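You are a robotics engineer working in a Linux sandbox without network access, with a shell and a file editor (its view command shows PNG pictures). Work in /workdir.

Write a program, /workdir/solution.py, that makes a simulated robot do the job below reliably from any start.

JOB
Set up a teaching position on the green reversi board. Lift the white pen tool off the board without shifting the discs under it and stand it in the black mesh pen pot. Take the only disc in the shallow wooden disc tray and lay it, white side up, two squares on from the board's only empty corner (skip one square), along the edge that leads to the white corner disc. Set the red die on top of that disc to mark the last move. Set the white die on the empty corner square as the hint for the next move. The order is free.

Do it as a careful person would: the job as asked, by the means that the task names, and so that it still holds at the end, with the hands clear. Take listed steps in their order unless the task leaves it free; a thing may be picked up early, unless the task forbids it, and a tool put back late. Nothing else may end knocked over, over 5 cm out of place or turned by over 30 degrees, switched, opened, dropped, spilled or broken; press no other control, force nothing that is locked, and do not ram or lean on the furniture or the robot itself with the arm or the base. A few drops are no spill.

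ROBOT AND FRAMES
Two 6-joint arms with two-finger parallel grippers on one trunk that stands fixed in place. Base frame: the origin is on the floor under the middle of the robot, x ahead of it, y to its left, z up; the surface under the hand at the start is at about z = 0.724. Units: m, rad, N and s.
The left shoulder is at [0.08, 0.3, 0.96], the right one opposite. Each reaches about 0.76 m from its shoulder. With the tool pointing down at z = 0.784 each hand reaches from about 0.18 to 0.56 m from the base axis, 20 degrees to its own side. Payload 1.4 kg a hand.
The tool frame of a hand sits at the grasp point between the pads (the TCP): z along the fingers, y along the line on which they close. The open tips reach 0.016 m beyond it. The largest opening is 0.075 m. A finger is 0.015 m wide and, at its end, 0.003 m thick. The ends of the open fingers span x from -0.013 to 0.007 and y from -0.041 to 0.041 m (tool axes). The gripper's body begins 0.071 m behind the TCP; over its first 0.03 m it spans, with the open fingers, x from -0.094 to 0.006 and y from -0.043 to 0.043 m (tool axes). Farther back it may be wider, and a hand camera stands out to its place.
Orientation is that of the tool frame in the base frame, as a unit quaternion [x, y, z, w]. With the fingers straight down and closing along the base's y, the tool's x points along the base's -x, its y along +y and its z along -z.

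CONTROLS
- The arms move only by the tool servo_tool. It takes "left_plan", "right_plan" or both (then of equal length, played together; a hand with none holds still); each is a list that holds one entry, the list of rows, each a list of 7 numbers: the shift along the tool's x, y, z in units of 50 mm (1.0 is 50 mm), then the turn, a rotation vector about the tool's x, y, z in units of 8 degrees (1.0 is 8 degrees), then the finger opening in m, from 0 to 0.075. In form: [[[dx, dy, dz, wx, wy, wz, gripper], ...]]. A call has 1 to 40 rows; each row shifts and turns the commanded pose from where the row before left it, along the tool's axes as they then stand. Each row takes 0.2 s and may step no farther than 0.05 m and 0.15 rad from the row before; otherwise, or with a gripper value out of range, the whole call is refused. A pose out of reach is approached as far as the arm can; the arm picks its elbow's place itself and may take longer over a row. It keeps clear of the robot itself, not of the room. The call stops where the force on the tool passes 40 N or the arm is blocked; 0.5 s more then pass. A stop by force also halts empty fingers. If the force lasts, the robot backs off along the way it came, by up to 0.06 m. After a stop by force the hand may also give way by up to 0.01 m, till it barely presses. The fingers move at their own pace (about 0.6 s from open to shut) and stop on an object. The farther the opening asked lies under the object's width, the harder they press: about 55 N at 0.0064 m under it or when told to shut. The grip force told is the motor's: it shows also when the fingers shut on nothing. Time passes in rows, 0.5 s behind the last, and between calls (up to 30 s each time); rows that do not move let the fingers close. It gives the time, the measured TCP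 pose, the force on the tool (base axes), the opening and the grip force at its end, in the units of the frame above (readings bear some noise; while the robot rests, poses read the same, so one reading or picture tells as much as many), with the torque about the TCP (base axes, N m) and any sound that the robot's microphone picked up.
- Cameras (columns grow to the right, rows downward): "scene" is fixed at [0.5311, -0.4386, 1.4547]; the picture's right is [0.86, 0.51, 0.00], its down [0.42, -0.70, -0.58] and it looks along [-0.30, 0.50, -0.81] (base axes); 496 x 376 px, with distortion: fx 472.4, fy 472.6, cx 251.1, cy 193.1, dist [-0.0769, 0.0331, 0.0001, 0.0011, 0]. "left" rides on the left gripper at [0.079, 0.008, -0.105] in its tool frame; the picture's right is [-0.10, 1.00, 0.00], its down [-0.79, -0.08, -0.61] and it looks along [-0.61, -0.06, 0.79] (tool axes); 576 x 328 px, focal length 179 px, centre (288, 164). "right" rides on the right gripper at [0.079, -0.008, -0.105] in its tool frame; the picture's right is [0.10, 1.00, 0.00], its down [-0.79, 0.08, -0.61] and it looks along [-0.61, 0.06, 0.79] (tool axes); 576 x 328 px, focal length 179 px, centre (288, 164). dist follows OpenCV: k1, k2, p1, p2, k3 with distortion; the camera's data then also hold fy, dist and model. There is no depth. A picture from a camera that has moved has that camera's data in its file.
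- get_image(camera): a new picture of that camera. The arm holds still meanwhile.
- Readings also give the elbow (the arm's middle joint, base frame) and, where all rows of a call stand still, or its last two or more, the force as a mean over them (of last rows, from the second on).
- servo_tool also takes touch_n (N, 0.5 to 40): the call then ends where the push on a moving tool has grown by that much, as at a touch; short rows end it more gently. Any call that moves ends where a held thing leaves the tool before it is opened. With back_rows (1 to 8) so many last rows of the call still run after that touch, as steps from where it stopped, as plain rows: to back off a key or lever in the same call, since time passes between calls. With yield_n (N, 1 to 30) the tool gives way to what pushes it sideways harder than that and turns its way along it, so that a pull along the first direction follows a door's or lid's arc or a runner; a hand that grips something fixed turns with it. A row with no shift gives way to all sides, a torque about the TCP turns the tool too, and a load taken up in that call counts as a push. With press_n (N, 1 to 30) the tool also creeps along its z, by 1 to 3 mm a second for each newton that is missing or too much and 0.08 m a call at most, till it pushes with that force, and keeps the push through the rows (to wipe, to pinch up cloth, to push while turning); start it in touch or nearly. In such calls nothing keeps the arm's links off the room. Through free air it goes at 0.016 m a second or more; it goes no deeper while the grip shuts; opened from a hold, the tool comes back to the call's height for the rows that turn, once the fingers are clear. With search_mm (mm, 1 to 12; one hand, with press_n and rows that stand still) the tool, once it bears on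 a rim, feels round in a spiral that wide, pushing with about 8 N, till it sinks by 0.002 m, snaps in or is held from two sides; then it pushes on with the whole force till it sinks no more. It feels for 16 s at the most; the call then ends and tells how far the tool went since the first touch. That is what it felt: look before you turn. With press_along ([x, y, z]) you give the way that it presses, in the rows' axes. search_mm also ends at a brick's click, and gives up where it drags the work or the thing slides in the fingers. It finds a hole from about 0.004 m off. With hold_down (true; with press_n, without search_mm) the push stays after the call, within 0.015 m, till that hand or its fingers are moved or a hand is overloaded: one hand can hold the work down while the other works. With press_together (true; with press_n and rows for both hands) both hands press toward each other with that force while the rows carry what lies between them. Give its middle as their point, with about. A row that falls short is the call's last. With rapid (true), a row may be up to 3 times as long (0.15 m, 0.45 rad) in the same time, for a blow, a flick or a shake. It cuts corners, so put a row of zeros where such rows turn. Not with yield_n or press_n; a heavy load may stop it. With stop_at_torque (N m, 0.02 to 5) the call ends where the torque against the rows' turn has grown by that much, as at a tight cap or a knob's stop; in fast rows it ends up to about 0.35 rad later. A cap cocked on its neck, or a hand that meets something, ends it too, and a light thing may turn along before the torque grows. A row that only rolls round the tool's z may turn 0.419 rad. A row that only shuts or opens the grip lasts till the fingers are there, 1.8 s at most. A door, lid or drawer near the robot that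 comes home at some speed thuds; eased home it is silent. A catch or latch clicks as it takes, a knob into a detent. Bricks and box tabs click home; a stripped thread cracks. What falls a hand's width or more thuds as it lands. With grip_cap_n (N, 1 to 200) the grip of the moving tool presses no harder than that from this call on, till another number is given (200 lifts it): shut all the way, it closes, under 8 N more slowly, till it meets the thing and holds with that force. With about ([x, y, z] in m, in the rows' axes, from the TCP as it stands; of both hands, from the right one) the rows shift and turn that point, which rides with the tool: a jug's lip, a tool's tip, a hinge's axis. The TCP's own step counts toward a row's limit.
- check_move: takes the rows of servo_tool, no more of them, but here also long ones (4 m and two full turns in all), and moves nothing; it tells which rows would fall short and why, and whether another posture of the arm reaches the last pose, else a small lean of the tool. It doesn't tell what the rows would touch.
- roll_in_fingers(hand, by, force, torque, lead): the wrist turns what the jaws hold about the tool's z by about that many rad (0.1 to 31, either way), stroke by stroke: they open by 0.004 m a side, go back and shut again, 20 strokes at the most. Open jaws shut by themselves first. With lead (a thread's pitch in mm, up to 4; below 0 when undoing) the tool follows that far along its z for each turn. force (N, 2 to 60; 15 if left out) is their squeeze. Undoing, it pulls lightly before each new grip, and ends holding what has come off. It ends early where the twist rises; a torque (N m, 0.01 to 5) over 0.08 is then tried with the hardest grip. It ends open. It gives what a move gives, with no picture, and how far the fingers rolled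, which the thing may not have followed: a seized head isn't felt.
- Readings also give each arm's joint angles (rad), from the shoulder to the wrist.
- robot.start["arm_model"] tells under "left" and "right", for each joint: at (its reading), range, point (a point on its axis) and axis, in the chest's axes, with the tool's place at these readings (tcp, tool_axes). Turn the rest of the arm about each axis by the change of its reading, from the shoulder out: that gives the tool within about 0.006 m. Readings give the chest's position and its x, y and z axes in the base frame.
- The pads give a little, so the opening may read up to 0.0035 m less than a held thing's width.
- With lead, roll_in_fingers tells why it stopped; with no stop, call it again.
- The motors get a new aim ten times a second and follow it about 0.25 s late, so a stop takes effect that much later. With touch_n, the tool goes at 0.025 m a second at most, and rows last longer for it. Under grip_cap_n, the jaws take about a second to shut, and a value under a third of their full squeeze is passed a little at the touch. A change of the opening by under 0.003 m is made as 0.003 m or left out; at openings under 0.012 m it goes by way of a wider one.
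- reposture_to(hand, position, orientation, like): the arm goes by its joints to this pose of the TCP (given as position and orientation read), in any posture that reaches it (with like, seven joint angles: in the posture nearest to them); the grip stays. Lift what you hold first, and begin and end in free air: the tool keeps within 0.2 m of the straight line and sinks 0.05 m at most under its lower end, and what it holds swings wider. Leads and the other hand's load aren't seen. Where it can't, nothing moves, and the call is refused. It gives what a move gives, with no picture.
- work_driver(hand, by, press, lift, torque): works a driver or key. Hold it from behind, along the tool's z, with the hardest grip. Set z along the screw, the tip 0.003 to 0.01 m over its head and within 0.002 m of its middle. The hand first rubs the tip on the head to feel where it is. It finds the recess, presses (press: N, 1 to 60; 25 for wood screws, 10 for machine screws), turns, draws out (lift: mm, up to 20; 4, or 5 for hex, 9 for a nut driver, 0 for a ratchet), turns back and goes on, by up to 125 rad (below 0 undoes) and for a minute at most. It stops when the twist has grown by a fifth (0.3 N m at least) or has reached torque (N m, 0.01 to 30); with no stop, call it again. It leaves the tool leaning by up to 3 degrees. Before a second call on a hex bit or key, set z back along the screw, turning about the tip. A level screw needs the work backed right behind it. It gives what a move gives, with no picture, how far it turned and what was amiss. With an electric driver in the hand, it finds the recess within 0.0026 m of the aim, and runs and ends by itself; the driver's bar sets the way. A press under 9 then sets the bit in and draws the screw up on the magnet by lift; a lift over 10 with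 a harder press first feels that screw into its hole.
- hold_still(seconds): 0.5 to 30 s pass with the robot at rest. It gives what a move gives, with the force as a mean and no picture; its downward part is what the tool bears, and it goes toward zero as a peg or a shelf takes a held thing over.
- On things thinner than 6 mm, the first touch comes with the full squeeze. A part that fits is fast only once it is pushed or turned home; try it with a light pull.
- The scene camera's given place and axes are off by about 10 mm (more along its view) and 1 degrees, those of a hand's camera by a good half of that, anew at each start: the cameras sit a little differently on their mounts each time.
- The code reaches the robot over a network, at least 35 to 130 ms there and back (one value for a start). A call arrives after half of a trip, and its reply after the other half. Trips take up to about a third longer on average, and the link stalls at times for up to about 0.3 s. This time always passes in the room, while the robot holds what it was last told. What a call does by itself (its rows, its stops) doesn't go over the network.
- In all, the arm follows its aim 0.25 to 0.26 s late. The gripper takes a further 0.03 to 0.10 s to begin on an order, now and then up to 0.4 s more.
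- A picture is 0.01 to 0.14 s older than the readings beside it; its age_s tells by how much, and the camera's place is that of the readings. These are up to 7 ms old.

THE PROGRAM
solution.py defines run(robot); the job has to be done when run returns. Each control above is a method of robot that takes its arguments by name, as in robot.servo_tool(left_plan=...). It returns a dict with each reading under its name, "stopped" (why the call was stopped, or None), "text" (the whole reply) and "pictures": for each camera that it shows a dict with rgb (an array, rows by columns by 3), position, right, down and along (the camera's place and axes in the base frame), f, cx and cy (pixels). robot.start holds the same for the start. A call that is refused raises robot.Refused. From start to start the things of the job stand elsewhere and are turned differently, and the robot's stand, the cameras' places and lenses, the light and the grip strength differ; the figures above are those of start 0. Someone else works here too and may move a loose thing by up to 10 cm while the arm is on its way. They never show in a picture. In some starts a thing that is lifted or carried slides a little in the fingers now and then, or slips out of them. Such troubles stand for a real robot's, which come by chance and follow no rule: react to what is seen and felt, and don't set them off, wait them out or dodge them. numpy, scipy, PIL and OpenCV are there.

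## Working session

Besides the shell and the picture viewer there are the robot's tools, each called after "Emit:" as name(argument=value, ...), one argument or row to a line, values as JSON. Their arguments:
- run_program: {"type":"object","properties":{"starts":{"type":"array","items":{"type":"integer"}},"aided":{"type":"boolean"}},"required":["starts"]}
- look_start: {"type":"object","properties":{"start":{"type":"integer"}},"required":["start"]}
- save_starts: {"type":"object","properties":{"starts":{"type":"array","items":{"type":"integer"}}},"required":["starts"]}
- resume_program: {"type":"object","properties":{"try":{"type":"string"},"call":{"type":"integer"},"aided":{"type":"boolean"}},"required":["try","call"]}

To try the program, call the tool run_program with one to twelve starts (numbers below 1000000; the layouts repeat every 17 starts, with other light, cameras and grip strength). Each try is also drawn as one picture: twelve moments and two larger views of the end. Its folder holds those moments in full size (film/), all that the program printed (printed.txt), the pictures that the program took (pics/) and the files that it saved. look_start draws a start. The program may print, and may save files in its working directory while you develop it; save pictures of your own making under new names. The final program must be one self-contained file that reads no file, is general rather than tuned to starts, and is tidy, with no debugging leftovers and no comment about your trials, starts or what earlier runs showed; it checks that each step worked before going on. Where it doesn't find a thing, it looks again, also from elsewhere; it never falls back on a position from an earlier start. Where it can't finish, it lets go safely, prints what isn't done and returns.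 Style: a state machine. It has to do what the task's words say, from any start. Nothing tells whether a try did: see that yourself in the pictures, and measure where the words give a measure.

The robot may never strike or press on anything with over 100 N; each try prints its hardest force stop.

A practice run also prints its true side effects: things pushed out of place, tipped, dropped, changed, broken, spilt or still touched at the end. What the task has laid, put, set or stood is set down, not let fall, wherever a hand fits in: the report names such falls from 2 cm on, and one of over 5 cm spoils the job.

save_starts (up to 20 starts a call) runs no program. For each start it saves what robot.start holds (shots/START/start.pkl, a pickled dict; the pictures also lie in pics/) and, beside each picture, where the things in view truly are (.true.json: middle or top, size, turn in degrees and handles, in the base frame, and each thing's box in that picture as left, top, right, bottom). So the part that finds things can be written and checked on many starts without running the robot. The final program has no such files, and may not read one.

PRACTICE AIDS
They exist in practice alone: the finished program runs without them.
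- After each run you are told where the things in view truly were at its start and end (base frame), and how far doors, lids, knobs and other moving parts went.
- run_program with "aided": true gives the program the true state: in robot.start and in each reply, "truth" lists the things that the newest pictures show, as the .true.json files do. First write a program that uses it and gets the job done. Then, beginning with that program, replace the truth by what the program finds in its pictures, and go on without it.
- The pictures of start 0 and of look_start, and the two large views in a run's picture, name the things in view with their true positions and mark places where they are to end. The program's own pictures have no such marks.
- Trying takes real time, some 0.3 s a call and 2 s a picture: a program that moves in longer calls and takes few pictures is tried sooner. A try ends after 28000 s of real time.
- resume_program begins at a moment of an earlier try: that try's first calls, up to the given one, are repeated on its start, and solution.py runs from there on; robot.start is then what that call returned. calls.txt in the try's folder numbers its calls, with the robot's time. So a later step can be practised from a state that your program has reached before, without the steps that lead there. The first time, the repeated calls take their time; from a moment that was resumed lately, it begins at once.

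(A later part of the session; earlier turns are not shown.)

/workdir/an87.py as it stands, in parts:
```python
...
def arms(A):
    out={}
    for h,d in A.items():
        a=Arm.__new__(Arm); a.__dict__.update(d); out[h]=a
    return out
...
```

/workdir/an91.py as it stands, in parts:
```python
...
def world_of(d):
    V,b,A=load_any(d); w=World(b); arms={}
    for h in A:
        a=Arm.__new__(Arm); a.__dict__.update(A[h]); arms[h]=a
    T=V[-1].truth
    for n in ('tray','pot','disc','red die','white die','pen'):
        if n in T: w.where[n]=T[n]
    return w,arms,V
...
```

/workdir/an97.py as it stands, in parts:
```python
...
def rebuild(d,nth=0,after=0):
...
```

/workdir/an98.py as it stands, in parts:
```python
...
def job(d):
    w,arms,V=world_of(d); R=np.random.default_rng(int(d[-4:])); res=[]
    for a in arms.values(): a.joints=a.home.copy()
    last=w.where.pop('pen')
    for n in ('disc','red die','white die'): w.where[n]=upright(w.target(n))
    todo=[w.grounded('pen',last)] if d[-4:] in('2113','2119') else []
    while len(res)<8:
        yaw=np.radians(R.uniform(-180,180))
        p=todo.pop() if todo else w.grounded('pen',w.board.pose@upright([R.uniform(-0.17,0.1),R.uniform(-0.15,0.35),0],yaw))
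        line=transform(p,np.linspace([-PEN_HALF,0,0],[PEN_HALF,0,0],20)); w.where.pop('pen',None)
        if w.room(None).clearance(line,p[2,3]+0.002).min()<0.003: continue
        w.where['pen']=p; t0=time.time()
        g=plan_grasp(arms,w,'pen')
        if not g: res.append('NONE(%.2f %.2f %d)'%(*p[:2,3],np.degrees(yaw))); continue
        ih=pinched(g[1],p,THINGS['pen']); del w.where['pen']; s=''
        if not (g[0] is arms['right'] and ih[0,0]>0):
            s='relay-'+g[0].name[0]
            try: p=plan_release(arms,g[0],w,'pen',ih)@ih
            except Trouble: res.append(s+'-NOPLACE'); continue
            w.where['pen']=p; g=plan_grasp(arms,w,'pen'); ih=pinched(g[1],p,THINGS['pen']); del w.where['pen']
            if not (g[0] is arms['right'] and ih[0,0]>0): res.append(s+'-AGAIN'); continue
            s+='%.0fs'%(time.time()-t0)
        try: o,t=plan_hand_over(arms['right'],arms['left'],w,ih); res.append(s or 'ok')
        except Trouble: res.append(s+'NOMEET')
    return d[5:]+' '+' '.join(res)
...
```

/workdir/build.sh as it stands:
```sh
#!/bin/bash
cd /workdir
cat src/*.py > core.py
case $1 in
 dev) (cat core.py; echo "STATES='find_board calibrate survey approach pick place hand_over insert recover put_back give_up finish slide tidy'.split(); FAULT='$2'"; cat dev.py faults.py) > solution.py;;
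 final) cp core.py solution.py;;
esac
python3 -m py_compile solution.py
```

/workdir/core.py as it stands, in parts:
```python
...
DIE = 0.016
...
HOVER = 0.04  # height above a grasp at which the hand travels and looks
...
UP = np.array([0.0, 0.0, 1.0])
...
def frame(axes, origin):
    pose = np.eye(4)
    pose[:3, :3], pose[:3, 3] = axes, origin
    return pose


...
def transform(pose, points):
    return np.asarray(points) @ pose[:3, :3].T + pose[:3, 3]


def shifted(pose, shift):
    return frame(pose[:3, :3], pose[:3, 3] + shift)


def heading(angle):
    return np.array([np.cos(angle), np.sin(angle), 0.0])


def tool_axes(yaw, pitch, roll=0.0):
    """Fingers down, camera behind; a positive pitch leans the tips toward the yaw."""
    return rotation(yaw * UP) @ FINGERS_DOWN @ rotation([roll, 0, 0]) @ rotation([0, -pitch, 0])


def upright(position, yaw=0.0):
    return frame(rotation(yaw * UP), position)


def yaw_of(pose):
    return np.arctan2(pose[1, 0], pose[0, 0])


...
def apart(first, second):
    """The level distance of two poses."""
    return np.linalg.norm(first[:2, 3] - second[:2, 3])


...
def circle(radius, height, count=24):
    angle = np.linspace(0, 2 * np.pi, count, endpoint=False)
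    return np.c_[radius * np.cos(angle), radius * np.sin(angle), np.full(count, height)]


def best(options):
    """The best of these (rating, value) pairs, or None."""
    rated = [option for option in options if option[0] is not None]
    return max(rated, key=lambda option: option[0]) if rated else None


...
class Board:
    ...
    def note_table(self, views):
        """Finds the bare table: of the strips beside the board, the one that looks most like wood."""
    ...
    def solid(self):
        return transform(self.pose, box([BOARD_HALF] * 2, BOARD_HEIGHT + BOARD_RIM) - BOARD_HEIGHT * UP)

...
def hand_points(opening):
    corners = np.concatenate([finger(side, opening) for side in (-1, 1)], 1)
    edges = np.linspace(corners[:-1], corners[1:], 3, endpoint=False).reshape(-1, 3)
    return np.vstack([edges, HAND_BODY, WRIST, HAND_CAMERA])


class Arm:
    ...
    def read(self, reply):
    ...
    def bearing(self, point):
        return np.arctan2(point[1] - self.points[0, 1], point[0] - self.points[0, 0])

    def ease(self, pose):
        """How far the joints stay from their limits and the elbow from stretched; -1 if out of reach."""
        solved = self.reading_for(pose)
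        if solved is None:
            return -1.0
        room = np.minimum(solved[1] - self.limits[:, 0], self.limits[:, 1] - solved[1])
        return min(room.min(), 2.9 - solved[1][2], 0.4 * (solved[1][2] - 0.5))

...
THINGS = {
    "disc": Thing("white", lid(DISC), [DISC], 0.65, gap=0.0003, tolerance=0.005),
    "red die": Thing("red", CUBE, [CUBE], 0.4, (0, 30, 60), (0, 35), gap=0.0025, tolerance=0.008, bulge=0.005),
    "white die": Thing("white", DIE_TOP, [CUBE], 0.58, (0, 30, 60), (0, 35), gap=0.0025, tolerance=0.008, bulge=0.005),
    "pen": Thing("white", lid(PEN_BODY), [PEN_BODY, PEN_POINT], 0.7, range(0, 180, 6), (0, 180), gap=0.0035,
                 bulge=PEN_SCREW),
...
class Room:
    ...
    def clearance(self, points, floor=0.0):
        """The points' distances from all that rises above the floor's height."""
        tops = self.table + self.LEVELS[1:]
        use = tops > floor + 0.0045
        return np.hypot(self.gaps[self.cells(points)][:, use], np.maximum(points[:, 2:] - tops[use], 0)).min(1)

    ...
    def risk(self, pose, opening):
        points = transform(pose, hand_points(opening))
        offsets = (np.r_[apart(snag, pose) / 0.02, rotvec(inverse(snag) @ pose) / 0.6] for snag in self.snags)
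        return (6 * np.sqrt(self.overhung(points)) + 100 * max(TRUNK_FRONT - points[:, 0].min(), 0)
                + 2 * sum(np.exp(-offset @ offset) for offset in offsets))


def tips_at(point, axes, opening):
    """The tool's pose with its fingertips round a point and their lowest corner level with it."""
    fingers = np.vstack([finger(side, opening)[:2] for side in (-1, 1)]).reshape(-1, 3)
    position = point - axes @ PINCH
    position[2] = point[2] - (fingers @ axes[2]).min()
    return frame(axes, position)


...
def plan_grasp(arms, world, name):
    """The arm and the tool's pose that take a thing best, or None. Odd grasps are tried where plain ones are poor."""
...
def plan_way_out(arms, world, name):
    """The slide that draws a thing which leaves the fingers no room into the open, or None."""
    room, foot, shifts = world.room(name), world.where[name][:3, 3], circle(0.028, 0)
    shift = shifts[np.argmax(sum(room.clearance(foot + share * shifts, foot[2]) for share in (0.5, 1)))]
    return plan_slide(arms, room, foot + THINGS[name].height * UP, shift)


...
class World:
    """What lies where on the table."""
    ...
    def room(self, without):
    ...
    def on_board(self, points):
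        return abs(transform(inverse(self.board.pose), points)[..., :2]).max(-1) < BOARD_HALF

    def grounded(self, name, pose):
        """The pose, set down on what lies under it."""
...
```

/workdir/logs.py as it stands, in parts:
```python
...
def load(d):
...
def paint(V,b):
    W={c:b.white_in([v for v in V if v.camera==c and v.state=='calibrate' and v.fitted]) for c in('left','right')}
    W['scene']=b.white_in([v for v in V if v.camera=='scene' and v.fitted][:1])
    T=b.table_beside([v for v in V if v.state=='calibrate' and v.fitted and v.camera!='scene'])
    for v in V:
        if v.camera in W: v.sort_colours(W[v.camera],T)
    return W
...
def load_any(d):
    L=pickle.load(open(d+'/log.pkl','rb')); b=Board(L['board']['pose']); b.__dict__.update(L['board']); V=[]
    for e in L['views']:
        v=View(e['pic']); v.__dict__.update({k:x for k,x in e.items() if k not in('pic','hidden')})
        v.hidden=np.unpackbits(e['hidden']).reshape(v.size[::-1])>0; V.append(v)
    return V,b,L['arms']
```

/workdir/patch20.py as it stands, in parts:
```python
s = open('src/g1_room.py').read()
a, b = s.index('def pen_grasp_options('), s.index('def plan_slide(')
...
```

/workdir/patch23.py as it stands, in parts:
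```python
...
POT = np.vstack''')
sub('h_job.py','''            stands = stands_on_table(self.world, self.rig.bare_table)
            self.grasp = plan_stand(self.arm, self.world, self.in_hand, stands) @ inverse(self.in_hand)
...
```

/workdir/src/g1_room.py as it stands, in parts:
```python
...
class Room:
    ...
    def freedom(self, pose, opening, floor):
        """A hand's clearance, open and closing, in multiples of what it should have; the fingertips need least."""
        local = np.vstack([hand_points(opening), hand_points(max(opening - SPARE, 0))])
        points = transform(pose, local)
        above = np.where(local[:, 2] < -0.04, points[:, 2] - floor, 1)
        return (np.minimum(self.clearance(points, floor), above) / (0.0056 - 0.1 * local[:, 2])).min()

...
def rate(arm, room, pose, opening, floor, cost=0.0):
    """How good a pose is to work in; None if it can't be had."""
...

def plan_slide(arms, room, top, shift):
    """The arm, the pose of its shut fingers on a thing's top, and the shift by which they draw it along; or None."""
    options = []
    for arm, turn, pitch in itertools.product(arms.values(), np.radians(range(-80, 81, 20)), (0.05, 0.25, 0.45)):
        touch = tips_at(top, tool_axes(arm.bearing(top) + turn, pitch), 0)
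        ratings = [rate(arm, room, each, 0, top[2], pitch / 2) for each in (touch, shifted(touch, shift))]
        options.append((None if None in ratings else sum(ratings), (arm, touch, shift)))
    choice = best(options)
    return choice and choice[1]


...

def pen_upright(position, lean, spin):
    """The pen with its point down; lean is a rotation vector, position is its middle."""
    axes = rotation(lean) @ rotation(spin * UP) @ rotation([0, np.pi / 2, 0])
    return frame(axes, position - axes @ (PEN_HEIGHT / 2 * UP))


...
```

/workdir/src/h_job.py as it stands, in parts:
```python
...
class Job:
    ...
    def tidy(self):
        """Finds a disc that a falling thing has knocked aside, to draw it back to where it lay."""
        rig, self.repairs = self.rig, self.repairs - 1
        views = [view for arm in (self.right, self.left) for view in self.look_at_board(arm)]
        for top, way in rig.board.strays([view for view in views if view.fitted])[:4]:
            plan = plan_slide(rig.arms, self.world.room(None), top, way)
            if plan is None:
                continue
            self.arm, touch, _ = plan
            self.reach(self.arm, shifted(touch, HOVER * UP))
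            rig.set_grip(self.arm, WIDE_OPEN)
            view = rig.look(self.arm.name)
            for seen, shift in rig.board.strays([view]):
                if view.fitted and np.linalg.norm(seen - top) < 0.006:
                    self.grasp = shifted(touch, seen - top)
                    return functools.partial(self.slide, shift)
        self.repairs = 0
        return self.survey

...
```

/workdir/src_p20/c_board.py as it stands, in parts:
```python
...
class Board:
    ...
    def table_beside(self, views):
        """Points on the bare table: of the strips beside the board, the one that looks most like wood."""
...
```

```bash
cd /workdir && python3 - <<'EOF'
s=open('logs.py').read()
s=s.replace("    T=b.table_beside([v for v in V if v.state=='calibrate' and v.fitted and v.camera!='scene'])\n","    b.note_table([v for v in V if v.state=='calibrate' and v.fitted and v.camera!='scene']); T=b.bare_table\n")
open('logs.py','w').write(s)
s=open('an91.py').read()
s=s.replace("V,b,A=load_any(d); w=World(b); arms={}\n    for h in A:","V,b,A=load_any(d); b.note_table([v for v in V if v.state=='calibrate' and v.fitted and v.camera!='scene']); w=World(b); arms={}\n    for h in A:")
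open('an91.py','w').write(s)
s=open('an98.py').read()
s=s.replace("if not g: res.append('NONE(%.2f %.2f %d)'%(*p[:2,3],np.degrees(yaw))); continue","if not g: res.append(('slide' if plan_way_out(arms,w,'pen') else 'NONE')+'(%.2f %.2f %d)'%(*p[:2,3],np.degrees(yaw_of(p)))); continue")
s=s.replace("s+='%.0fs'%(time.time()-t0)","s+='%.0fs%s'%(time.time()-t0,'B' if w.on_board(p[:3,3]) else 'T')")
open('an98.py','w').write(s)
EOF
python3 an98.py; sed -n 146,166p runs/038_start2113/trace.txt | cut -c1-170;  sed -n 272,292p runs/038_start2119/trace.txt | cut -c1-170; sed -n 145,152p runs/038_start2113/calls.txt | cut -c1-150
```

```text
038_start2113 relay-r19sB ok ok ok ok relay-l18sB relay-l18sB ok
038_start2114 ok ok ok ok relay-r18sB ok ok relay-r17sB
038_start2115 ok ok ok ok ok ok ok relay-r19sB
038_start2116 ok relay-l9sB slide(0.46 0.00 -1) relay-l17sB ok relay-r19sB ok ok
038_start2117 ok relay-r19sB ok ok relay-r17sB ok ok ok
038_start2118 ok ok ok ok ok ok relay-r21sB ok
038_start2119 slide(0.41 0.01 -2) ok relay-r21sB ok ok ok relay-r20sB relay-r19sB
038_start2120 ok ok relay-r19sB relay-r21sB ok ok relay-r21sB relay-l18sB
038_start2121 relay-r18sB ok relay-r21sB relay-r16sB ok relay-l20sT relay-l17sT ok
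038_start2122 ok ok ok ok ok ok relay-r17sB ok
== approach pen cpu 27 call 132
   [133] t258 left 13 rows to [261.2 384.3 988.2] err [-2.5  0.1 -2.3] F [-1.5 -0.8 -1.6] open 28.3
   [134] t262 right 16 rows to [ 479.6 -232.7  823.3] err [0.6 0.4 2.6] F [-4.4 -1.2  1.2] open 74.9
   [136] look right fit True true in tool [-7.4 -2.5 56.9] tilt 0
   [136] fit pen q 0.96 moved [ 0.  -0.2  0.6]
   [137] t267 right 2 rows to [ 480.5 -230.2  806. ] err [ 2.  -0.3  1.2] F [0.2 0.5 2.3] open 27.0
   [138] look right fit True true in tool [-8.7 -3.4 40.8] tilt 0
   [138] fit pen q 0.95 moved [-0.1  0.1  0.1]
== pick pen cpu 27 call 138
   [139] t268 right 2 rows to [ 480.  -231.3  792.2] err [ 1.3 -0.7  0.6] F [1.2 0.5 2. ] open 27.0
   [140] t270 right 1 rows to [ 478.5 -230.7  784. ] err [-0.3 -0.2 -0.7] F [-2.   0.3  2. ] open 27.0
   [141] t271 right 1 rows to [ 476.9 -230.6  779.3] err [-2.  -0.1 -1.5] F [-2.5 -0.7  1. ] open 27.0
   [142] t272 right 1 rows to [ 478.5 -230.3  779. ] err [-0.2  0.2 -1.2] F [-1.9  0.2  0.1] open 27.0
   [143] t273 right 1 rows to [ 479.7 -230.2  780.2] err [ 0.8  0.7 -0.4] F [ 2.4  0.2 -2.6] open 27.0
   [146] t278 right 6 rows to [ 478.3 -229.2  819.1] err [-0.1 -0.5 -1.5] F [-1.   0.2 -3.3] open 11.7
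== hand_over pen cpu 27 call 146
pen dropped in row 4
Trouble: injected drop.
== recover pen cpu 29 call 147
   [149] t285 right 5 rows to [ 469.7 -138.5  901.8] err [-1.8 -0.5  7.2] F [-0.9 -0.5 -1.3] open 55.4
== survey pen cpu 29 call 149
== pick pen cpu 41 call 230
   [231] t455 right 2 rows to [ 370.9 -227.6  814.9] err [ 1.1 -0.1 -0.2] F [0.4 0.5 1.5] open 26.9
   [232] t456 right 1 rows to [ 369.8 -226.8  808.8] err [ 0.4 -0.1  0.8] F [-0.9 -0.5  1.2] open 26.9
   [233] t457 right 1 rows to [ 369.7 -226.9  804.1] err [0.2 0.2 0. ] F [0.1 0.1 2.5] open 26.9
   [236] t462 right 6 rows to [ 369.7 -226.5  843.1] err [ 0.4 -0.1 -0.3] F [-0.1 -1.4 -2.5] open 11.9
== hand_over pen cpu 41 call 236
pen dropped in row 11
Trouble: injected drop.
== recover pen cpu 43 call 237
   [239] t471 right 5 rows to [437.4 -44.7 899.2] err [2.3 1.1 0.9] F [ 2.8  1.4 -2.1] open 55.8
== survey pen cpu 43 call 239
   [240] t476 right 20 rows to [ 265.5 -387.7 1011.7] err [ 2.8 -2.4 -1.9] F [-3.3  2.1 -1.8] open 55.8
   [241] look scene fit True
   [242] t478 left 7 rows to [389.2 318.  992.9] err [-1.2 -0.1 -0.9] F [-3.7  0.2 -1.4] open 28.6
   [243] look left fit True
   [244] t481 left 8 rows to [447.1 159.8 993.2] err [ 0.8  0.8 -0.6] F [-5.8  2.3 -2.3] open 28.6
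   [245] look left fit True
   [246] t484 left 9 rows to [291.2 104.2 995.7] err [ 0.9 -2.1  2.1] F [ 2.9 -1.6  1.4] open 28.6
   [247] look left fit True
   [247] recognise 4 tray e[0.1 1.3 0. ] pot e[1.9 1.4 0. ] bottle [565.5 166.  753.8] red die e[ 0.4 -2.2  0. ] pen e[ 1.3 -1.7  0. ] disc e[-0.2 -0.5  0. ] white die e[
== approach red die cpu 46 call 247
145 276.0 s servo_tool
146 278.2 s servo_tool
147 282.1 s servo_tool
148 283.3 s servo_tool
149 285.3 s servo_tool
150 289.4 s servo_tool
151 289.4 s get_image
152 291.9 s servo_tool
```

Emit:
resume_program(
  try="038_start2113",
  call=149,
  aided=true,
)

```text
start 2113: the program ran to its end; ended at 535 s after 120 calls; force stops 0; side effects: none; picture: runs/040_start2113/film.png
truly, at the start (base frame, m): pen tool middle [0.469, -0.211, 0.76], turned -90.0 degrees; pen pot top [0.53, 0.29, 0.728], turned -90.0 degrees; reversi disc middle [0.44, 0.15, 0.733], turned -90.0 degrees; board square a six top [0.507, -0.043, 0.748], turned -90.0 degrees; dice middle [0.421, 0.031, 0.732], turned -73.0 degrees; dice middle [0.521, 0.155, 0.732], turned 110.0 degrees; board square a eight top [0.423, -0.043, 0.748], turned -90.0 degrees; disc tray middle [0.44, 0.15, 0.733], turned -90.0 degrees; pencil middle [0.547, 0.29, 0.801], turned -90.0 degrees; pen pot middle [0.53, 0.29, 0.773], turned -90.0 degrees; reversi disc middle [0.425, -0.339, 0.751], turned 88.0 degrees; reversi disc middle [0.424, -0.294, 0.751], turned 51.0 degrees; reversi disc middle [0.466, -0.339, 0.751], turned -77.0 degrees; reversi disc middle [0.421, -0.253, 0.751], turned -23.0 degrees; reversi disc middle [0.465, -0.297, 0.751], turned 14.0 degrees; reversi disc middle [0.51, -0.337, 0.751], turned -114.0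 degrees
truly, at the end (base frame, m): pen tool middle [0.529, 0.286, 0.785], turned 50.0 degrees; pen pot top [0.53, 0.29, 0.728], turned -90.0 degrees; reversi disc middle [0.507, -0.042, 0.751], turned -147.0 degrees; board square a six top [0.507, -0.043, 0.748], turned -90.0 degrees; dice middle [0.506, -0.042, 0.762], turned -37.0 degrees; dice middle [0.423, -0.043, 0.756], turned 108.0 degrees; board square a eight top [0.423, -0.043, 0.748], turned -90.0 degrees; reversi disc middle [0.425, -0.339, 0.751], turned 88.0 degrees; reversi disc middle [0.423, -0.294, 0.751], turned 51.0 degrees; reversi disc middle [0.421, -0.253, 0.751], turned -23.0 degrees; reversi disc middle [0.466, -0.34, 0.751], turned -77.0 degrees; reversi disc middle [0.465, -0.297, 0.751], turned 14.0 degrees; reversi disc middle [0.424, -0.21, 0.751], turned -60.0 degrees; reversi disc middle [0.467, -0.251, 0.751], turned -134.0 degrees; reversi disc middle [0.51, -0.337, 0.751], turned -114.0 degrees; reversi disc middle [0.507, -0.295, 0.751], turned -97.0 degrees
The position is set up.

discs 24 largest shift 1.0 mm
shifts {}
```

Emit:
resume_program(
  try="038_start2119",
  call=239,
  aided=true,
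)

```text
start 2119: the program ran to its end; ended at 893 s after 239 calls; force stops 0; side effects: none; picture: runs/041_start2119/film.png
truly, at the start (base frame, m): pen tool middle [0.369, -0.211, 0.76], turned -90.0 degrees; pen pot top [0.43, 0.29, 0.728], turned -90.0 degrees; reversi disc middle [0.34, 0.15, 0.733], turned -90.0 degrees; board square a six top [0.407, -0.043, 0.748], turned -90.0 degrees; dice middle [0.46, 0.186, 0.732], turned 8.0 degrees; dice middle [0.492, 0.029, 0.732], turned -72.0 degrees; board square a eight top [0.323, -0.043, 0.748], turned -90.0 degrees; pencil middle [0.447, 0.29, 0.801], turned -90.0 degrees; pen pot middle [0.43, 0.29, 0.773], turned -90.0 degrees; reversi disc middle [0.322, -0.129, 0.751], turned 78.0 degrees; disc tray middle [0.34, 0.15, 0.733], turned -90.0 degrees; reversi disc middle [0.365, -0.083, 0.751], turned 179.0 degrees; reversi disc middle [0.363, -0.127, 0.751], turned -70.0 degrees; reversi disc middle [0.321, -0.168, 0.751], turned -171.0 degrees; reversi disc middle [0.364, -0.17, 0.751], turned 41.0 degrees; reversi disc middle [0.407, -0.126, 0.751], turned 142.0 degrees
truly, at the end (base frame, m): pen tool middle [0.436, 0.3, 0.789], turned 161.0 degrees; pen pot top [0.43, 0.29, 0.728], turned -90.0 degrees; reversi disc middle [0.405, -0.045, 0.751], turned -155.0 degrees; board square a six top [0.407, -0.043, 0.748], turned -90.0 degrees; dice middle [0.404, -0.045, 0.762], turned -143.0 degrees; dice middle [0.323, -0.044, 0.756], turned -132.0 degrees; board square a eight top [0.323, -0.043, 0.748], turned -90.0 degrees; reversi disc middle [0.325, -0.339, 0.751], turned 88.0 degrees; reversi disc middle [0.323, -0.294, 0.751], turned 51.0 degrees; reversi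 disc middle [0.366, -0.34, 0.751], turned -77.0 degrees; reversi disc middle [0.365, -0.297, 0.751], turned 14.0 degrees; reversi disc middle [0.321, -0.253, 0.751], turned -23.0 degrees; reversi disc middle [0.41, -0.337, 0.751], turned -114.0 degrees; pencil middle [0.446, 0.288, 0.8], turned -99.0 degrees; reversi disc middle [0.367, -0.251, 0.751], turned -134.0 degrees; reversi disc middle [0.407, -0.295, 0.751], turned -97.0 degrees
The position is set up.

discs 30 largest shift 0.0 mm
shifts {}
```

```bash
cd /workdir && for d in runs/040_start2113 runs/041_start2119; do echo $d; grep -E "^==|Trouble|recognise|text|true in tool" $d/trace.txt | cut -c1-190 | tail -60; done
```

```text
runs/040_start2113
== find_board None cpu 1 call 0
== calibrate None cpu 1 call 2
== survey None cpu 5 call 27
   [38] recognise 5 tray e[-0.7  2.2  0. ] pot e[-0.6  1.7  0. ] bottle [676.8 161.7 730.5] red die e[ 2.6 -2.9 -6. ] pen e[ 2.  -3.9  0.3] disc e[ 0.4 -0.9  0. ] white die e[0.3 0.  0. ] en
== approach pen cpu 11 call 38
   [41] look right fit True true in tool [20.1  3.5 51.2] tilt 1
   [43] look right fit True true in tool [14.8  4.  39.3] tilt 1
== pick pen cpu 27 call 43
== place pen cpu 27 call 49
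   [51] look right fit True true in tool [ 8.8  3.6 13.2] tilt 5 held [ 9.5  0.  12.3]
   [53] look right fit True true in tool [ 9.1  4.2 12.6] tilt 4 held [ 9.5  0.  12.3]
== survey pen cpu 31 call 58
   [66] recognise 4 tray e[-2.1  3.9  0. ] pot e[-0.2  2.   0. ] bottle [676.7 160.1 730.5] red die e[0.4 0.3 0.3] pen e[-3.7  0.5  0.3] disc e[ 0.3 -0.5  0. ] white die e[ 0.4 -0.1  0. ] en
== approach pen cpu 33 call 66
   [70] look right fit True true in tool [-6.4 -1.7 59.2] tilt 0
   [72] look right fit True true in tool [-8.7 -2.  39.4] tilt 0
== pick pen cpu 34 call 72
== hand_over pen cpu 34 call 81
== insert pen cpu 36 call 93
   [97] look scene fit True true in tool [15.   0.8 53.8] tilt 89 held [17.4  0.  52.7]
   [98] look left fit True true in tool [14.8  0.1 53.3] tilt 89 held [17.4  0.  52.7]
== survey pen cpu 37 call 109
   [117] recognise 4 tray e[-1.4  3.2  0. ] pot e[-1.6  0.7  0. ] bottle [676.2 157.5 730.5] red die e[ 0.5 -0.5  0.3] pen ? disc e[ 0.3 -0.5  0. ] white die e[ 0.3 -0.1  0. ] end 0.81 off [
== finish pen cpu 39 call 117
runs/041_start2119
== find_board None cpu 1 call 0
== calibrate None cpu 1 call 2
== survey None cpu 5 call 27
   [38] recognise 5 tray e[-0.4  0.9  0. ] pot e[-0.1  0.8  0. ] bottle [565.2 165.8 753.9] red die e[0.3 1.3 6.3] pen e[ 0.9 -1.1  0. ] disc e[-0.1 -0.5  0. ] white die e[0.6 0.4 0. ] end 0
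== approach red die cpu 10 call 38
   [41] look right fit True true in tool [20.7 -1.6 53.4] tilt 0
   [43] look right fit True true in tool [ 7.6  1.1 43.2] tilt 0
== pick red die cpu 13 call 43
== place red die cpu 13 call 50
   [52] look right fit True true in tool [-2.4  0.3 20.5] tilt 2 held [ 1.5  0.  12.6]
   [54] look right fit True true in tool [-2.8  0.  19.9] tilt 1 held [ 1.5  0.  12.6]
== survey red die cpu 13 call 59
   [67] recognise 4 tray e[0.1 1.3 0. ] pot e[1.4 1.7 0. ] bottle [566.1 166.  753.9] red die e[-0.2 -0.2  0.3] pen e[ 0.8 -1.6  0. ] disc e[-0.  -0.9  0. ] white die e[0.7 0.3 0. ] end 0.00
== approach red die cpu 15 call 67
   [71] look right fit True true in tool [11.6  0.7 53.2] tilt 0
   [73] look right fit True true in tool [12.5 -2.3 37.2] tilt 0
== pick red die cpu 18 call 73
== place red die cpu 18 call 79
   [81] look right fit True true in tool [-0.7 -0.7 11. ] tilt 1 held [ 0.5  0.  11.3]
   [83] look right fit True true in tool [-0.3  0.2 11.2] tilt 1 held [ 0.5  0.  11.3]
== survey red die cpu 18 call 88
   [96] recognise 4 tray e[-0.   1.3  0. ] pot e[1.3 1.5 0. ] bottle [565.4 166.2 753.9] red die e[ 0.1 -0.9  0.3] pen e[ 0.3 -1.7  0. ] disc e[ 0.8 -0.7  0. ] white die e[0.7 0.1 0. ] end 0
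== approach white die cpu 20 call 96
   [99] look left fit True true in tool [20.5  0.3 47.8] tilt 0
   [101] look left fit False true in tool [10.7 -0.1 35.1] tilt 0
== pick white die cpu 22 call 101
== place white die cpu 22 call 107
   [109] look left fit True true in tool [ 2.6 -0.2 11.9] tilt 1 held [ 3.4  0.  12.5]
   [111] look left fit True true in tool [ 2.4  0.2 11.8] tilt 1 held [ 3.4  0.  12.5]
== survey white die cpu 22 call 116
   [124] recognise 4 tray e[0.2 1.2 0. ] pot e[2.3 1.3 0. ] bottle [565.7 166.  753.9] red die e[ 0.  -1.   0.3] pen e[ 0.5 -1.6  0. ] disc e[ 0.8 -0.5  0. ] white die e[-0.1  0.1  0. ] end 
== approach pen cpu 25 call 124
   [127] look left fit True true in tool [ 1.3  4.8 55.8] tilt 90
   [129] look left fit True true in tool [ 4.1  0.2 41.1] tilt 90
== slide pen cpu 27 call 129
== survey pen cpu 27 call 148
   [156] recognise 4 tray e[-0.   0.5  0. ] pot e[1.  1.5 0. ] bottle [565.7 166.  753.9] red die e[ 0.1 -1.   0.3] pen e[ 1.7 -1.   0. ] disc e[ 0.8 -0.7  0. ] white die e[-0.2  0.   0. ] e
== approach pen cpu 29 call 156
   [159] look left fit True true in tool [15.2  2.6 47.2] tilt 90
   [161] look left fit True true in tool [17.8  0.9 31.7] tilt 90
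== pick pen cpu 41 call 161
== place pen cpu 41 call 167
   [169] look left fit True true in tool [11.8  0.1  7.7] tilt 90 held [11.1  0.  13.1]
   [171] look left fit True true in tool [11.5 -0.3  8. ] tilt 90 held [11.1  0.  13.1]
== survey pen cpu 43 call 176
   [184] recognise 4 tray e[0.1 1.2 0. ] pot e[1.7 1.4 0. ] bottle [565.4 165.8 753.9] red die e[ 0.  -1.1  0.3] pen e[ 0.1 -1.6  0.3] disc e[ 0.9 -0.7  0. ] white die e[0.  0.1 0. ] end 0.0
== approach pen cpu 46 call 184
   [188] look right fit True true in tool [-12.5  -0.1  53.6] tilt 90
   [190] look right fit True true in tool [-10.8   0.9  36.7] tilt 90
== pick pen cpu 46 call 190
== hand_over pen cpu 46 call 201
== insert pen cpu 48 call 213
   [216] look scene fit True true in tool [16.4 -0.6 54.6] tilt 82 held [19.   0.  54.4]
   [217] look left fit True true in tool [16.2 -0.9 54.5] tilt 82 held [19.   0.  54.4]
== survey pen cpu 49 call 228
   [236] recognise 4 tray e[-0.1  1.2  0. ] pot e[0.6 0.4 0. ] bottle [565.5 165.9 753.9] red die e[ 0.2 -0.9  0.3] pen ? disc e[ 0.7 -0.5  0. ] white die e[-0.2  0.1 -0. ] end 0.77 off [2.8
== finish pen cpu 51 call 236
```

```bash
cd /workdir && cat > an100.py <<'EOF'
from an97 import *
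from multiprocessing import Pool
def job(d):
    try: w,arms,G=rebuild(d,0)
    except Exception as e: return d,[],None
    for a in arms.values(): a.joints=a.home.copy()
    R=np.random.default_rng(int(d[-4:])); res=[]
    edge=w.board.solid()[:,0].min()
    for n in ('red die','white die'):
        if n not in w.where: continue
        p0=w.where[n]; room=w.room(n)
        pen=w.pencil; w.pencil=pen[:0]; bare=w.room(n); w.pencil=pen
        k=0
        while k<14:
            p=upright(p0[:3,3]+R.uniform(0.03,0.1)*heading(R.uniform(0,6.3)),R.uniform(0,6.3))
            if abs(w.grounded(n,p)[2,3]-w.board.table)>0.001 or p[0,3]<edge or bare.clearance(p[None,:3,3],p[2,3])[0]<0.012: continue
            k+=1; w.where[n]=p
            c=room.clearance(p[None,:3,3],p[2,3])[0]
            if c>0.05 and arms['left'].ease(frame(tool_axes(arms['left'].bearing(p[:3,3]),0.45),p[:3,3]+0.04*UP))>0.05: res.append(('free',)); continue
            g=plan_grasp(arms,w,n)
            r='grasp' if g else 'slide' if plan_way_out(arms,w,n) else 'NONE'
            res.append((r,n,p,c,{m:(p-q)[:2,3] for m,q in w.where.items() if m!=n and apart(p,q)<0.11}))
        w.where[n]=p0
    return d,res,(w,arms)
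if __name__=='__main__':
    out=[]
    D=[d for d in sorted(glob.glob('runs/033_*'))+sorted(glob.glob('runs/038_*'))][:17]
    with Pool(2) as p:
        for d,res,W in p.imap(job,D):
            print(d[5:],{k:sum(r[0]==k for r in res) for k in ('free','grasp','slide','NONE')},[((r[2][:2,3]*1e3).round().tolist(),round(float(r[3])*1e3),{m:(v*1e3).round().tolist() for m,v in r[4].items()}) for r in res if r[0]=='NONE'],flush=True); out.append((d,res,W))
    pickle.dump(out,open('moved.pkl','wb'))
EOF
timeout 570 python3 an100.py
```

```text
033_start2101 {'free': 2, 'grasp': 26, 'slide': 0, 'NONE': 0} []
033_start2102 {'free': 10, 'grasp': 18, 'slide': 0, 'NONE': 0} []
033_start2103 {'free': 11, 'grasp': 16, 'slide': 0, 'NONE': 1} [([688.0, 121.0], 22, {'bottle': [7.0, -40.0]})]
033_start2104 {'free': 3, 'grasp': 25, 'slide': 0, 'NONE': 0} []
033_start2105 {'free': 5, 'grasp': 20, 'slide': 0, 'NONE': 3} [([583.0, 264.0], 10, {'pot': [84.0, -8.0], 'white die': [9.0, 106.0]}), ([565.0, 263.0], 3, {'pot': [66.0, -9.0], 'white die': [-9.0, 105.0]}), ([611.0, 176.0], 13, {'bottle': [-21.0, 24.0], 'red die': [89.0, -15.0]})]
033_start2106 {'free': 8, 'grasp': 20, 'slide': 0, 'NONE': 0} []
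033_start2107 {'free': 6, 'grasp': 22, 'slide': 0, 'NONE': 0} []
033_start2108 {'free': 12, 'grasp': 16, 'slide': 0, 'NONE': 0} []
033_start2109 {'free': 5, 'grasp': 22, 'slide': 0, 'NONE': 1} [([662.0, 139.0], 15, {'bottle': [41.0, -16.0]})]
033_start2110 {'free': 7, 'grasp': 20, 'slide': 0, 'NONE': 1} [([521.0, 269.0], 13, {'pot': [79.0, -17.0]})]
033_start2111 {'free': 3, 'grasp': 24, 'slide': 0, 'NONE': 1} [([608.0, 261.0], 18, {'pot': [63.0, -24.0]})]
033_start2112 {'free': 3, 'grasp': 25, 'slide': 0, 'NONE': 0} []
038_start2113 {'free': 7, 'grasp': 21, 'slide': 0, 'NONE': 0} []
038_start2114 {'free': 6, 'grasp': 22, 'slide': 0, 'NONE': 0} []
038_start2115 {'free': 5, 'grasp': 23, 'slide': 0, 'NONE': 0} []
038_start2116 {'free': 10, 'grasp': 17, 'slide': 0, 'NONE': 1} [([558.0, 279.0], 6, {'pot': [73.0, -10.0]})]
038_start2117 {'free': 5, 'grasp': 23, 'slide': 0, 'NONE': 0} []
```

```bash
cd /workdir && ls runs | wc -l; for d in runs/0[12][0-9]_* runs/03[0-9]_*; do f=$d/trace.txt; [ -f $f ] || f=$d/printed.txt; grep -h "Trouble" $f | grep -v injected | sort | uniq -c | sed "s|^|${d#runs/} |"; done | cut -c1-150
```

```text
185
011_start100       1 Trouble: the right arm stopped (stopped in row 7 (right hand): the held thing left the tool; the commanded pose is now the measur
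011_start110       3 Trouble: the disc is out of reach.
011_start115       1 Trouble: the right arm stopped (stopped in row 11 (right hand): the held thing left the tool; the commanded pose is now the measu
012_start0       1 Trouble: the right arm stopped (stopped in row 6 (right hand): the held thing left the tool; the commanded pose is now the measured
013_start201       1 Trouble: the disc isn't where it was.
014_start112       1 Trouble: the board isn't where it was.
014_start112       1 Trouble: the red die isn't where it was.
014_start114       1 Trouble: the white die isn't where it was.
014_start118      16 Trouble: the board's corners aren't clear.
014_start120       1 Trouble: the pot isn't where it was.
015_start110       1 Trouble: the disc isn't where it was.
015_start118       1 Trouble: the disc isn't where it was.
015_start118       1 Trouble: the pen is out of reach.
016_start110       3 Trouble: something is in the left hand's way.
016_start110       1 Trouble: the red die isn't where it was.
016_start118       1 Trouble: the red die isn't where it was.
016_start125       1 Trouble: the white die isn't where it was.
016_start126       1 Trouble: the disc isn't where it was.
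016_start127       1 Trouble: the right arm stopped (stopped in row 6 (right hand): the held thing left the tool; the commanded pose is now the measur
018_start130       1 Trouble: the board isn't in view.
018_start131       1 Trouble: something is in the left hand's way.
018_start131       1 Trouble: the board isn't in view.
018_start131       2 Trouble: the left arm can't reach.
018_start131       4 Trouble: the pen is out of reach.
018_start131       1 Trouble: the pot isn't where it was.
018_start132       5 Trouble: something is in the left hand's way.
018_start132       1 Trouble: the board isn't in view.
018_start132       1 Trouble: the white die isn't where it was.
019_start131      14 Trouble: the right arm stopped (out of reach).
019_start133      14 Trouble: the right arm stopped (out of reach).
020_start133       1 Trouble: the disc isn't where it was.
020_start133       3 Trouble: the pen is out of reach.
021_start131       4 Trouble: the pen is out of reach.
021_start131       1 Trouble: the red die isn't where it was.
021_start134       4 Trouble: the pen is out of reach.
022_start131       1 Trouble: the board isn't in view.
022_start131       4 Trouble: the pen is out of reach.
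022_start131       3 Trouble: the pot isn't where it was.
022_start131       1 Trouble: the red die isn't where it was.
022_start132       1 Trouble: the board isn't in view.
022_start132       4 Trouble: the pen is out of reach.
022_start132       3 Trouble: the pot isn't where it was.
022_start135       1 Trouble: the board isn't in view.
022_start135       3 Trouble: the pot isn't where it was.
023_start137       1 Trouble: the white die isn't where it was.
023_start139       1 Trouble: the right arm stopped (stopped in row 6 (right hand): the held thing left the tool; the commanded pose is now the measur
023_start141       1 Trouble: the red die isn't where it was.
023_start144       1 Trouble: the disc isn't where it was.
023_start145       1 Trouble: the right arm stopped (stopped in row 7 (right hand): the held thing left the tool; the commanded pose is now the measur
024_start1001       3 Trouble: something is in the left hand's way.
024_start1001       1 Trouble: the left arm fell short.
024_start1001       1 Trouble: the red die isn't in the left hand.
024_start1001       1 Trouble: the red die isn't where it was.
024_start1011       1 Trouble: the white die isn't where it was.
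025_start1018       1 Trouble: something is in the left hand's way.
025_start1019       1 Trouble: something is in the left hand's way.
025_start1019       1 Trouble: something is in the right hand's way.
025_start1020       2 Trouble: something is in the left hand's way.
025_start1020       1 Trouble: the board isn't where it was.
025_start1021       3 Trouble: something is in the left hand's way.
025_start1022       1 Trouble: the board isn't where it was.
025_start1022       1 Trouble: the red die isn't where it was.
025_start1024       3 Trouble: something is in the left hand's way.
026_start1026       1 Trouble: something is in the left hand's way.
026_start1027       1 Trouble: something is in the right hand's way.
026_start1027       1 Trouble: stopped in row 10 (right hand): the held thing left the tool; the commanded pose is now the measured one.
026_start1027       1 Trouble: stopped in row 8 (right hand): the held thing left the tool; the commanded pose is now the measured one.
026_start1027       1 Trouble: the disc isn't in the right hand.
026_start1028       1 Trouble: the board isn't where it was.
026_start1028       1 Trouble: the disc isn't where it was.
026_start1029       3 Trouble: something is in the left hand's way.
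026_start1029       1 Trouble: the board isn't where it was.
026_start1030       1 Trouble: the board isn't where it was.
026_start1031       1 Trouble: the board isn't where it was.
026_start1031       1 Trouble: the red die isn't where it was.
026_start1033       2 Trouble: the board isn't where it was.
026_start1033       3 Trouble: the red die's place is out of reach.
026_start1034       2 Trouble: the board isn't where it was.
026_start1039       2 Trouble: the board isn't where it was.
026_start1039       6 Trouble: the white die isn't where it was.
027_start1040       1 Trouble: the disc isn't where it was.
027_start1042       1 Trouble: the red die isn't where it was.
027_start1051       1 Trouble: stopped in row 8 (right hand): the held thing left the tool; the commanded pose is now the measured one.
028_start1052       1 Trouble: stopped in row 8 (right hand): the held thing left the tool; the commanded pose is now the measured one.
028_start1052       1 Trouble: the board isn't in view.
028_start1052       4 Trouble: the pen is out of reach.
028_start1053       1 Trouble: the board isn't in view.
028_start1053       1 Trouble: the disc isn't where it was.
028_start1053       5 Trouble: the pen is out of reach.
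028_start1054       1 Trouble: stopped in row 5 (right hand): the held thing left the tool; the commanded pose is now the measured one.
028_start1054       1 Trouble: stopped in row 7 (right hand): the held thing left the tool; the commanded pose is now the measured one.
028_start1054       1 Trouble: the board isn't in view.
028_start1054       3 Trouble: the pen is out of reach.
028_start1055       1 Trouble: the board isn't in view.
028_start1055       5 Trouble: the pen is out of reach.
028_start1055       1 Trouble: the red die isn't where it was.
029_start2002       1 Trouble: something is in the left hand's way.
029_start2002       1 Trouble: the white die isn't where it was.
029_start2003       1 Trouble: stopped in row 5 (right hand): the held thing left the tool; the commanded pose is now the measured one.
029_start2006       4 Trouble: something is in the left hand's way.
029_start2006       5 Trouble: the board isn't where it was.
029_start2006       1 Trouble: the red die isn't where it was.
029_start2009       1 Trouble: the red die isn't where it was.
029_start2010       1 Trouble: the disc isn't where it was.
029_start2011       1 Trouble: the disc isn't where it was.
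030_start2006       1 Trouble: stopped in row 1 (right hand): the held thing left the tool; the commanded pose is now the measured one.
030_start2006       1 Trouble: stopped in row 16 (left hand): the held thing left the tool; the commanded pose is now the measured one.
030_start2006       1 Trouble: the right hand's camera can't be calibrated.
031_start2006       1 Trouble: stopped in row 10 (right hand): the held thing left the tool; the commanded pose is now the measured one.
031_start2006       2 Trouble: the board has moved.
031_start2006       1 Trouble: the board isn't where it was.
031_start2006       8 Trouble: the left hand missed the pen.
031_start2006       1 Trouble: the right hand's camera can't be calibrated.
031_start2013       1 Trouble: the board has moved.
031_start2013       3 Trouble: the board isn't where it was.
031_start2014       1 Trouble: stopped in row 8 (right hand): the held thing left the tool; the commanded pose is now the measured one.
031_start2014       1 Trouble: stopped in row 9 (right hand): the held thing left the tool; the commanded pose is now the measured one.
031_start2014       2 Trouble: the board has moved.
031_start2014       3 Trouble: the board isn't where it was.
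031_start2014      14 Trouble: the left hand missed the pen.
031_start2015       2 Trouble: the board has moved.
031_start2015       3 Trouble: the board isn't where it was.
031_start2015       1 Trouble: the red die isn't where it was.
032_start2016       1 Trouble: the red die isn't where it was.
032_start2019       2 Trouble: stopped in row 6 (right hand): the held thing left the tool; the commanded pose is now the measured one.
032_start2019       1 Trouble: stopped in row 8 (right hand): the held thing left the tool; the commanded pose is now the measured one.
032_start2019       1 Trouble: the disc isn't where it was.
032_start2020       1 Trouble: the board isn't in view.
032_start2020       1 Trouble: the red die isn't where it was.
032_start2021       1 Trouble: stopped in row 4 (right hand): the held thing left the tool; the commanded pose is now the measured one.
032_start2022       2 Trouble: the board has moved.
032_start2023       1 Trouble: the disc isn't where it was.
033_start2101       6 Trouble: the pen is out of reach.
033_start2102       3 Trouble: the left arm fell short.
033_start2103       3 Trouble: something is in the left hand's way.
033_start2103       6 Trouble: something is in the right hand's way.
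033_start2103       1 Trouble: the disc doesn't stay in its place.
033_start2103       1 Trouble: the disc isn't where it was.
033_start2106       1 Trouble: stopped in row 6 (right hand): the held thing left the tool; the commanded pose is now the measured one.
033_start2110       1 Trouble: the disc isn't where it was.
033_start2111       6 Trouble: the pen is out of reach.
035_start2103       1 Trouble: the right hand has no clear way.
036_start2111       1 Trouble: the pen isn't in the left hand.
038_start2113       6 Trouble: the pen is out of reach.
038_start2115       1 Trouble: the disc isn't where it was.
038_start2116       1 Trouble: stopped in row 8 (right hand): the held thing left the tool; the commanded pose is now the measured one.
038_start2116       1 Trouble: the red die isn't where it was.
038_start2119       6 Trouble: the left arm fell short.
038_start2119       6 Trouble: the pen is out of reach.
038_start2122       6 Trouble: the red die is out of reach.
038_start2122       1 Trouble: the red die isn't where it was.
```

```bash
cd /workdir && for d in runs/0[12][0-9]_* runs/03[0-9]_*; do f=$d/trace.txt; [ -f $f ] || f=$d/printed.txt; awk -v d=${d#runs/} '/^== /{s=$2" "$3" "$4} /Trouble.*(left the tool|isn.t in the (left|right) hand)/{print d, s, "|", substr($0,10,70)}' $f; done | cut -c1-150; grep -h "^== place\|^== hand_over\|^== insert" runs/0[123]*/trace.txt | awk '{print $2,$3}' | sort | uniq -c
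```

```text
011_start100 pick pen cpu | the right arm stopped (stopped in row 7 (right hand): the held thing l
011_start115 hand_over pen cpu | the right arm stopped (stopped in row 11 (right hand): the held thing 
012_start0 hand_over pen cpu | the right arm stopped (stopped in row 6 (right hand): the held thing l
016_start127 hand_over pen cpu | the right arm stopped (stopped in row 6 (right hand): the held thing l
023_start139 pick pen cpu | the right arm stopped (stopped in row 6 (right hand): the held thing l
023_start145 pick pen cpu | the right arm stopped (stopped in row 7 (right hand): the held thing l
024_start1001 pick red die | the red die isn't in the left hand.
026_start1027 pick disc cpu | the disc isn't in the right hand.
026_start1027 pick pen cpu | stopped in row 8 (right hand): the held thing left the tool; the comma
026_start1027 place disc cpu | stopped in row 10 (right hand): the held thing left the tool; the comm
027_start1051 pick pen cpu | stopped in row 8 (right hand): the held thing left the tool; the comma
028_start1052 pick pen cpu | stopped in row 8 (right hand): the held thing left the tool; the comma
028_start1054 hand_over pen cpu | stopped in row 7 (right hand): the held thing left the tool; the comma
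028_start1054 pick pen cpu | stopped in row 5 (right hand): the held thing left the tool; the comma
029_start2003  | stopped in row 5 (right hand): the held thing left the tool; the comma
030_start2006 place white die | stopped in row 16 (left hand): the held thing left the tool; the comma
030_start2006 pick white die | stopped in row 1 (right hand): the held thing left the tool; the comma
031_start2006 hand_over pen cpu | stopped in row 10 (right hand): the held thing left the tool; the comm
031_start2014 hand_over pen cpu | stopped in row 8 (right hand): the held thing left the tool; the comma
031_start2014 hand_over pen cpu | stopped in row 9 (right hand): the held thing left the tool; the comma
032_start2019 pick pen cpu | stopped in row 6 (right hand): the held thing left the tool; the comma
032_start2019 pick pen cpu | stopped in row 6 (right hand): the held thing left the tool; the comma
032_start2019 pick pen cpu | stopped in row 8 (right hand): the held thing left the tool; the comma
032_start2021 hand_over pen cpu | stopped in row 4 (right hand): the held thing left the tool; the comma
033_start2106 pick pen cpu | stopped in row 6 (right hand): the held thing left the tool; the comma
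036_start2111 hand_over pen cpu | the pen isn't in the left hand.
038_start2116 pick pen cpu | stopped in row 8 (right hand): the held thing left the tool; the comma
    223 hand_over pen
    165 insert pen
    183 place disc
    199 place red
    189 place white
```

```bash
cd /workdir && cat > an101.py <<'EOF'
from an97 import *
from multiprocessing import Pool
out=pickle.load(open('moved.pkl','rb')); C=[]
for d,res,W in out:
    for r in res:
        if r[0]=='NONE': C.append((d,W,r[1],r[2]))
w,arms=pickle.load(open('w2122.pkl','rb')); C.append(('runs/2122',(w,arms),'red die',w.where['red die']))
def job(c):
    d,(w,arms),n,p=c; w.where[n]=p; arm=arms['left']; arm.joints=arm.home.copy()
    room=w.room(n); pen=w.pencil; w.pencil=pen[:0]; bare=w.room(n); w.pencil=pen
    top=p[:3,3]+DIE*UP; local=hand_points(0); tips=local[:,2]>-0.02; R=[]
    for turn,pitch,roll in itertools.product(range(-100,101,20),(0.05,0.25,0.45,0.65),(-0.75,-0.5,-0.25,0,0.25,0.5,0.75)):
        t=tips_at(top,tool_axes(arm.bearing(top)+np.radians(turn),pitch,roll),0); P=transform(t,local)
        above=np.where(local[:,2]<-0.04,P[:,2]-top[2],1); need=0.0056-0.1*local[:,2]
        f1=(np.minimum(room.clearance(P,top[2]),above)/need); f2=(np.minimum(bare.clearance(P,top[2]),above)/need)
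        f=np.where(tips,f2,f1).min()
        if f>0.3:
            e=min(arm.ease(t),arm.ease(shifted(t,HOVER*UP)))
            if e>0.02: R.append((round(float(f1.min()),2),round(float(f),2),round(float(e),2),round(float(room.risk(t,0)),1),turn,pitch,roll))
    R.sort(reverse=True)
    return '%s %s dist %.2f n %d %s | %s'%(d[5:],(p[:2,3]*1e3).round(),np.linalg.norm(p[:2,3]-arm.points[0,:2]),len(R),R[:2],sorted(R,key=lambda r:-r[1])[:1])
with Pool(2) as p:
    for r in p.imap(job,C): print(r)
EOF
python3 an101.py
```

```text
033_start2103 [688. 121.] dist 0.65 n 12 [(0.99, 0.99, 0.24, 3.1, -80, 0.05, -0.75), (0.98, 0.98, 0.22, 3.1, -40, 0.45, -0.75)] | [(0.99, 0.99, 0.24, 3.1, -80, 0.05, -0.75)]
033_start2105 [583. 264.] dist 0.52 n 2 [(0.41, 0.41, 0.17, 0.0, 20, 0.45, -0.5), (0.34, 0.34, 0.12, 0.0, 40, 0.65, -0.5)] | [(0.41, 0.41, 0.17, 0.0, 20, 0.45, -0.5)]
033_start2105 [565. 263.] dist 0.51 n 1 [(0.0, 0.46, 0.03, 1.3, -20, 0.45, 0.75)] | [(0.0, 0.46, 0.03, 1.3, -20, 0.45, 0.75)]
033_start2105 [611. 176.] dist 0.56 n 21 [(1.19, 1.19, 0.36, 0.0, 60, 0.65, 0.25), (0.99, 0.99, 0.42, 0.0, 40, 0.65, 0.25)] | [(1.19, 1.19, 0.36, 0.0, 60, 0.65, 0.25)]
033_start2109 [662. 139.] dist 0.62 n 0 [] | []
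033_start2110 [521. 269.] dist 0.46 n 3 [(0.5, 0.5, 0.37, 0.0, 40, 0.65, -0.5), (0.48, 0.48, 0.4, 0.0, 20, 0.45, -0.5)] | [(0.5, 0.5, 0.37, 0.0, 40, 0.65, -0.5)]
033_start2111 [608. 261.] dist 0.55 n 1 [(0.46, 0.46, 0.22, 0.0, 0, 0.45, -0.75)] | [(0.46, 0.46, 0.22, 0.0, 0, 0.45, -0.75)]
038_start2116 [558. 279.] dist 0.50 n 2 [(0.48, 0.48, 0.23, 0.0, 20, 0.45, -0.5), (0.0, 0.66, 0.08, 1.4, -20, 0.45, 0.75)] | [(0.0, 0.66, 0.08, 1.4, -20, 0.45, 0.75)]
2122 [551. 292.] dist 0.49 n 1 [(0.0, 0.52, 0.07, 0.9, -20, 0.45, 0.75)] | [(0.0, 0.52, 0.07, 0.9, -20, 0.45, 0.75)]
```

```bash
cd /workdir && cat > patch24.py <<'EOF'
def sub(f,a,b):
    p='src/'+f; s=open(p).read(); assert s.count(a)==1,(f,a,s.count(a)); open(p,'w').write(s.replace(a,b))
s=open('src/g1_room.py').read()
i,j=s.index('def plan_slide'),s.index('def pen_upright')
s=s[:i]+'''def plan_slide(arms, room, top, shifts, rolls=(0,)):
    """The arm, the pose of its shut fingers on a thing's top, and the first shift that they can make; or None."""
    touches = []
    for arm, turn, pitch, roll in itertools.product(arms.values(), np.radians(range(-80, 81, 20)),
                                                    (0.05, 0.25, 0.45, 0.65), rolls):
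        touch = tips_at(top, tool_axes(arm.bearing(top) + turn, pitch, roll), 0)
        touches.append((rate(arm, room, touch, 0, top[2], pitch + 2 * abs(roll)), arm, touch))
    for shift in shifts:
        options = []
        for rating, arm, touch in touches:
            end = rating and rate(arm, room, shifted(touch, shift), 0, top[2])
            options.append((end and rating + end, (arm, touch, shift)))
        if best(options):
            return best(options)[1]
    return None


def plan_way_out(arms, world, name):
    """The slide that draws a thing which leaves the fingers no room into the open and within reach, or None."""
    room, foot, shifts = world.room(name), world.where[name][:3, 3], circle(0.028, 0)
    gaps = np.array([room.clearance(foot + share * shifts, foot[2]) for share in (0.5, 1)])
    reach = cdist(foot[:2] + shifts[:, :2], [arm.points[0, :2] for arm in arms.values()]).min(1)
    order = np.argsort(np.maximum(reach - 0.45, 0) - gaps.sum(0))[:8]
    return plan_slide(arms, room, foot + THINGS[name].height * UP, shifts[order], np.linspace(-0.75, 0.75, 7))


'''+s[j:]
open('src/g1_room.py','w').write(s)
sub('h_job.py','plan_slide(rig.arms, self.world.room(None), top, way)','plan_slide(rig.arms, self.world.room(None), top, [way])')
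EOF
cp -r src src_p23; python3 patch24.py && ./build.sh dev resumed && cat > an102.py <<'EOF'
from an97 import *
from multiprocessing import Pool
out=pickle.load(open('moved.pkl','rb')); C=[]
for d,res,W in out:
    for r in res:
        if r[0]=='NONE': C.append((d,W,r[1],r[2]))
w,arms=pickle.load(open('w2122.pkl','rb')); C.append(('runs/2122',(w,arms),'red die',w.where['red die']))
def job(c):
    d,(w,arms),n,p=c; w.where[n]=p; s='%s %s'%(d[5:],(p[:2,3]*1e3).round())
    for a in arms.values(): a.joints=a.home.copy()
    for k in range(4):
        if k and plan_grasp(arms,w,n): return s+' grasp'
        t=time.time(); g=plan_way_out(arms,w,n)
        if not g: return s+' NONE'
        s+=' slide %s f %.2f %.0fs'%((g[2][:2]*1e3).round(),w.room(n).freedom(g[1],0,p[2,3]+DIE),time.time()-t); w.where[n]=shifted(w.where[n],g[2])
    return s
with Pool(2) as p:
    for r in p.imap(job,C): print(r)
EOF
python3 an102.py
```

```text
033_start2103 [688. 121.] slide [-14. -24.] f 0.99 1s grasp
033_start2105 [583. 264.] NONE
033_start2105 [565. 263.] NONE
033_start2105 [611. 176.] slide [-24.  14.] f 0.64 0s grasp
033_start2109 [662. 139.] NONE
033_start2110 [521. 269.] NONE
033_start2111 [608. 261.] slide [ -7. -27.] f 0.46 0s grasp
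038_start2116 [558. 279.] NONE
2122 [551. 292.] NONE
```

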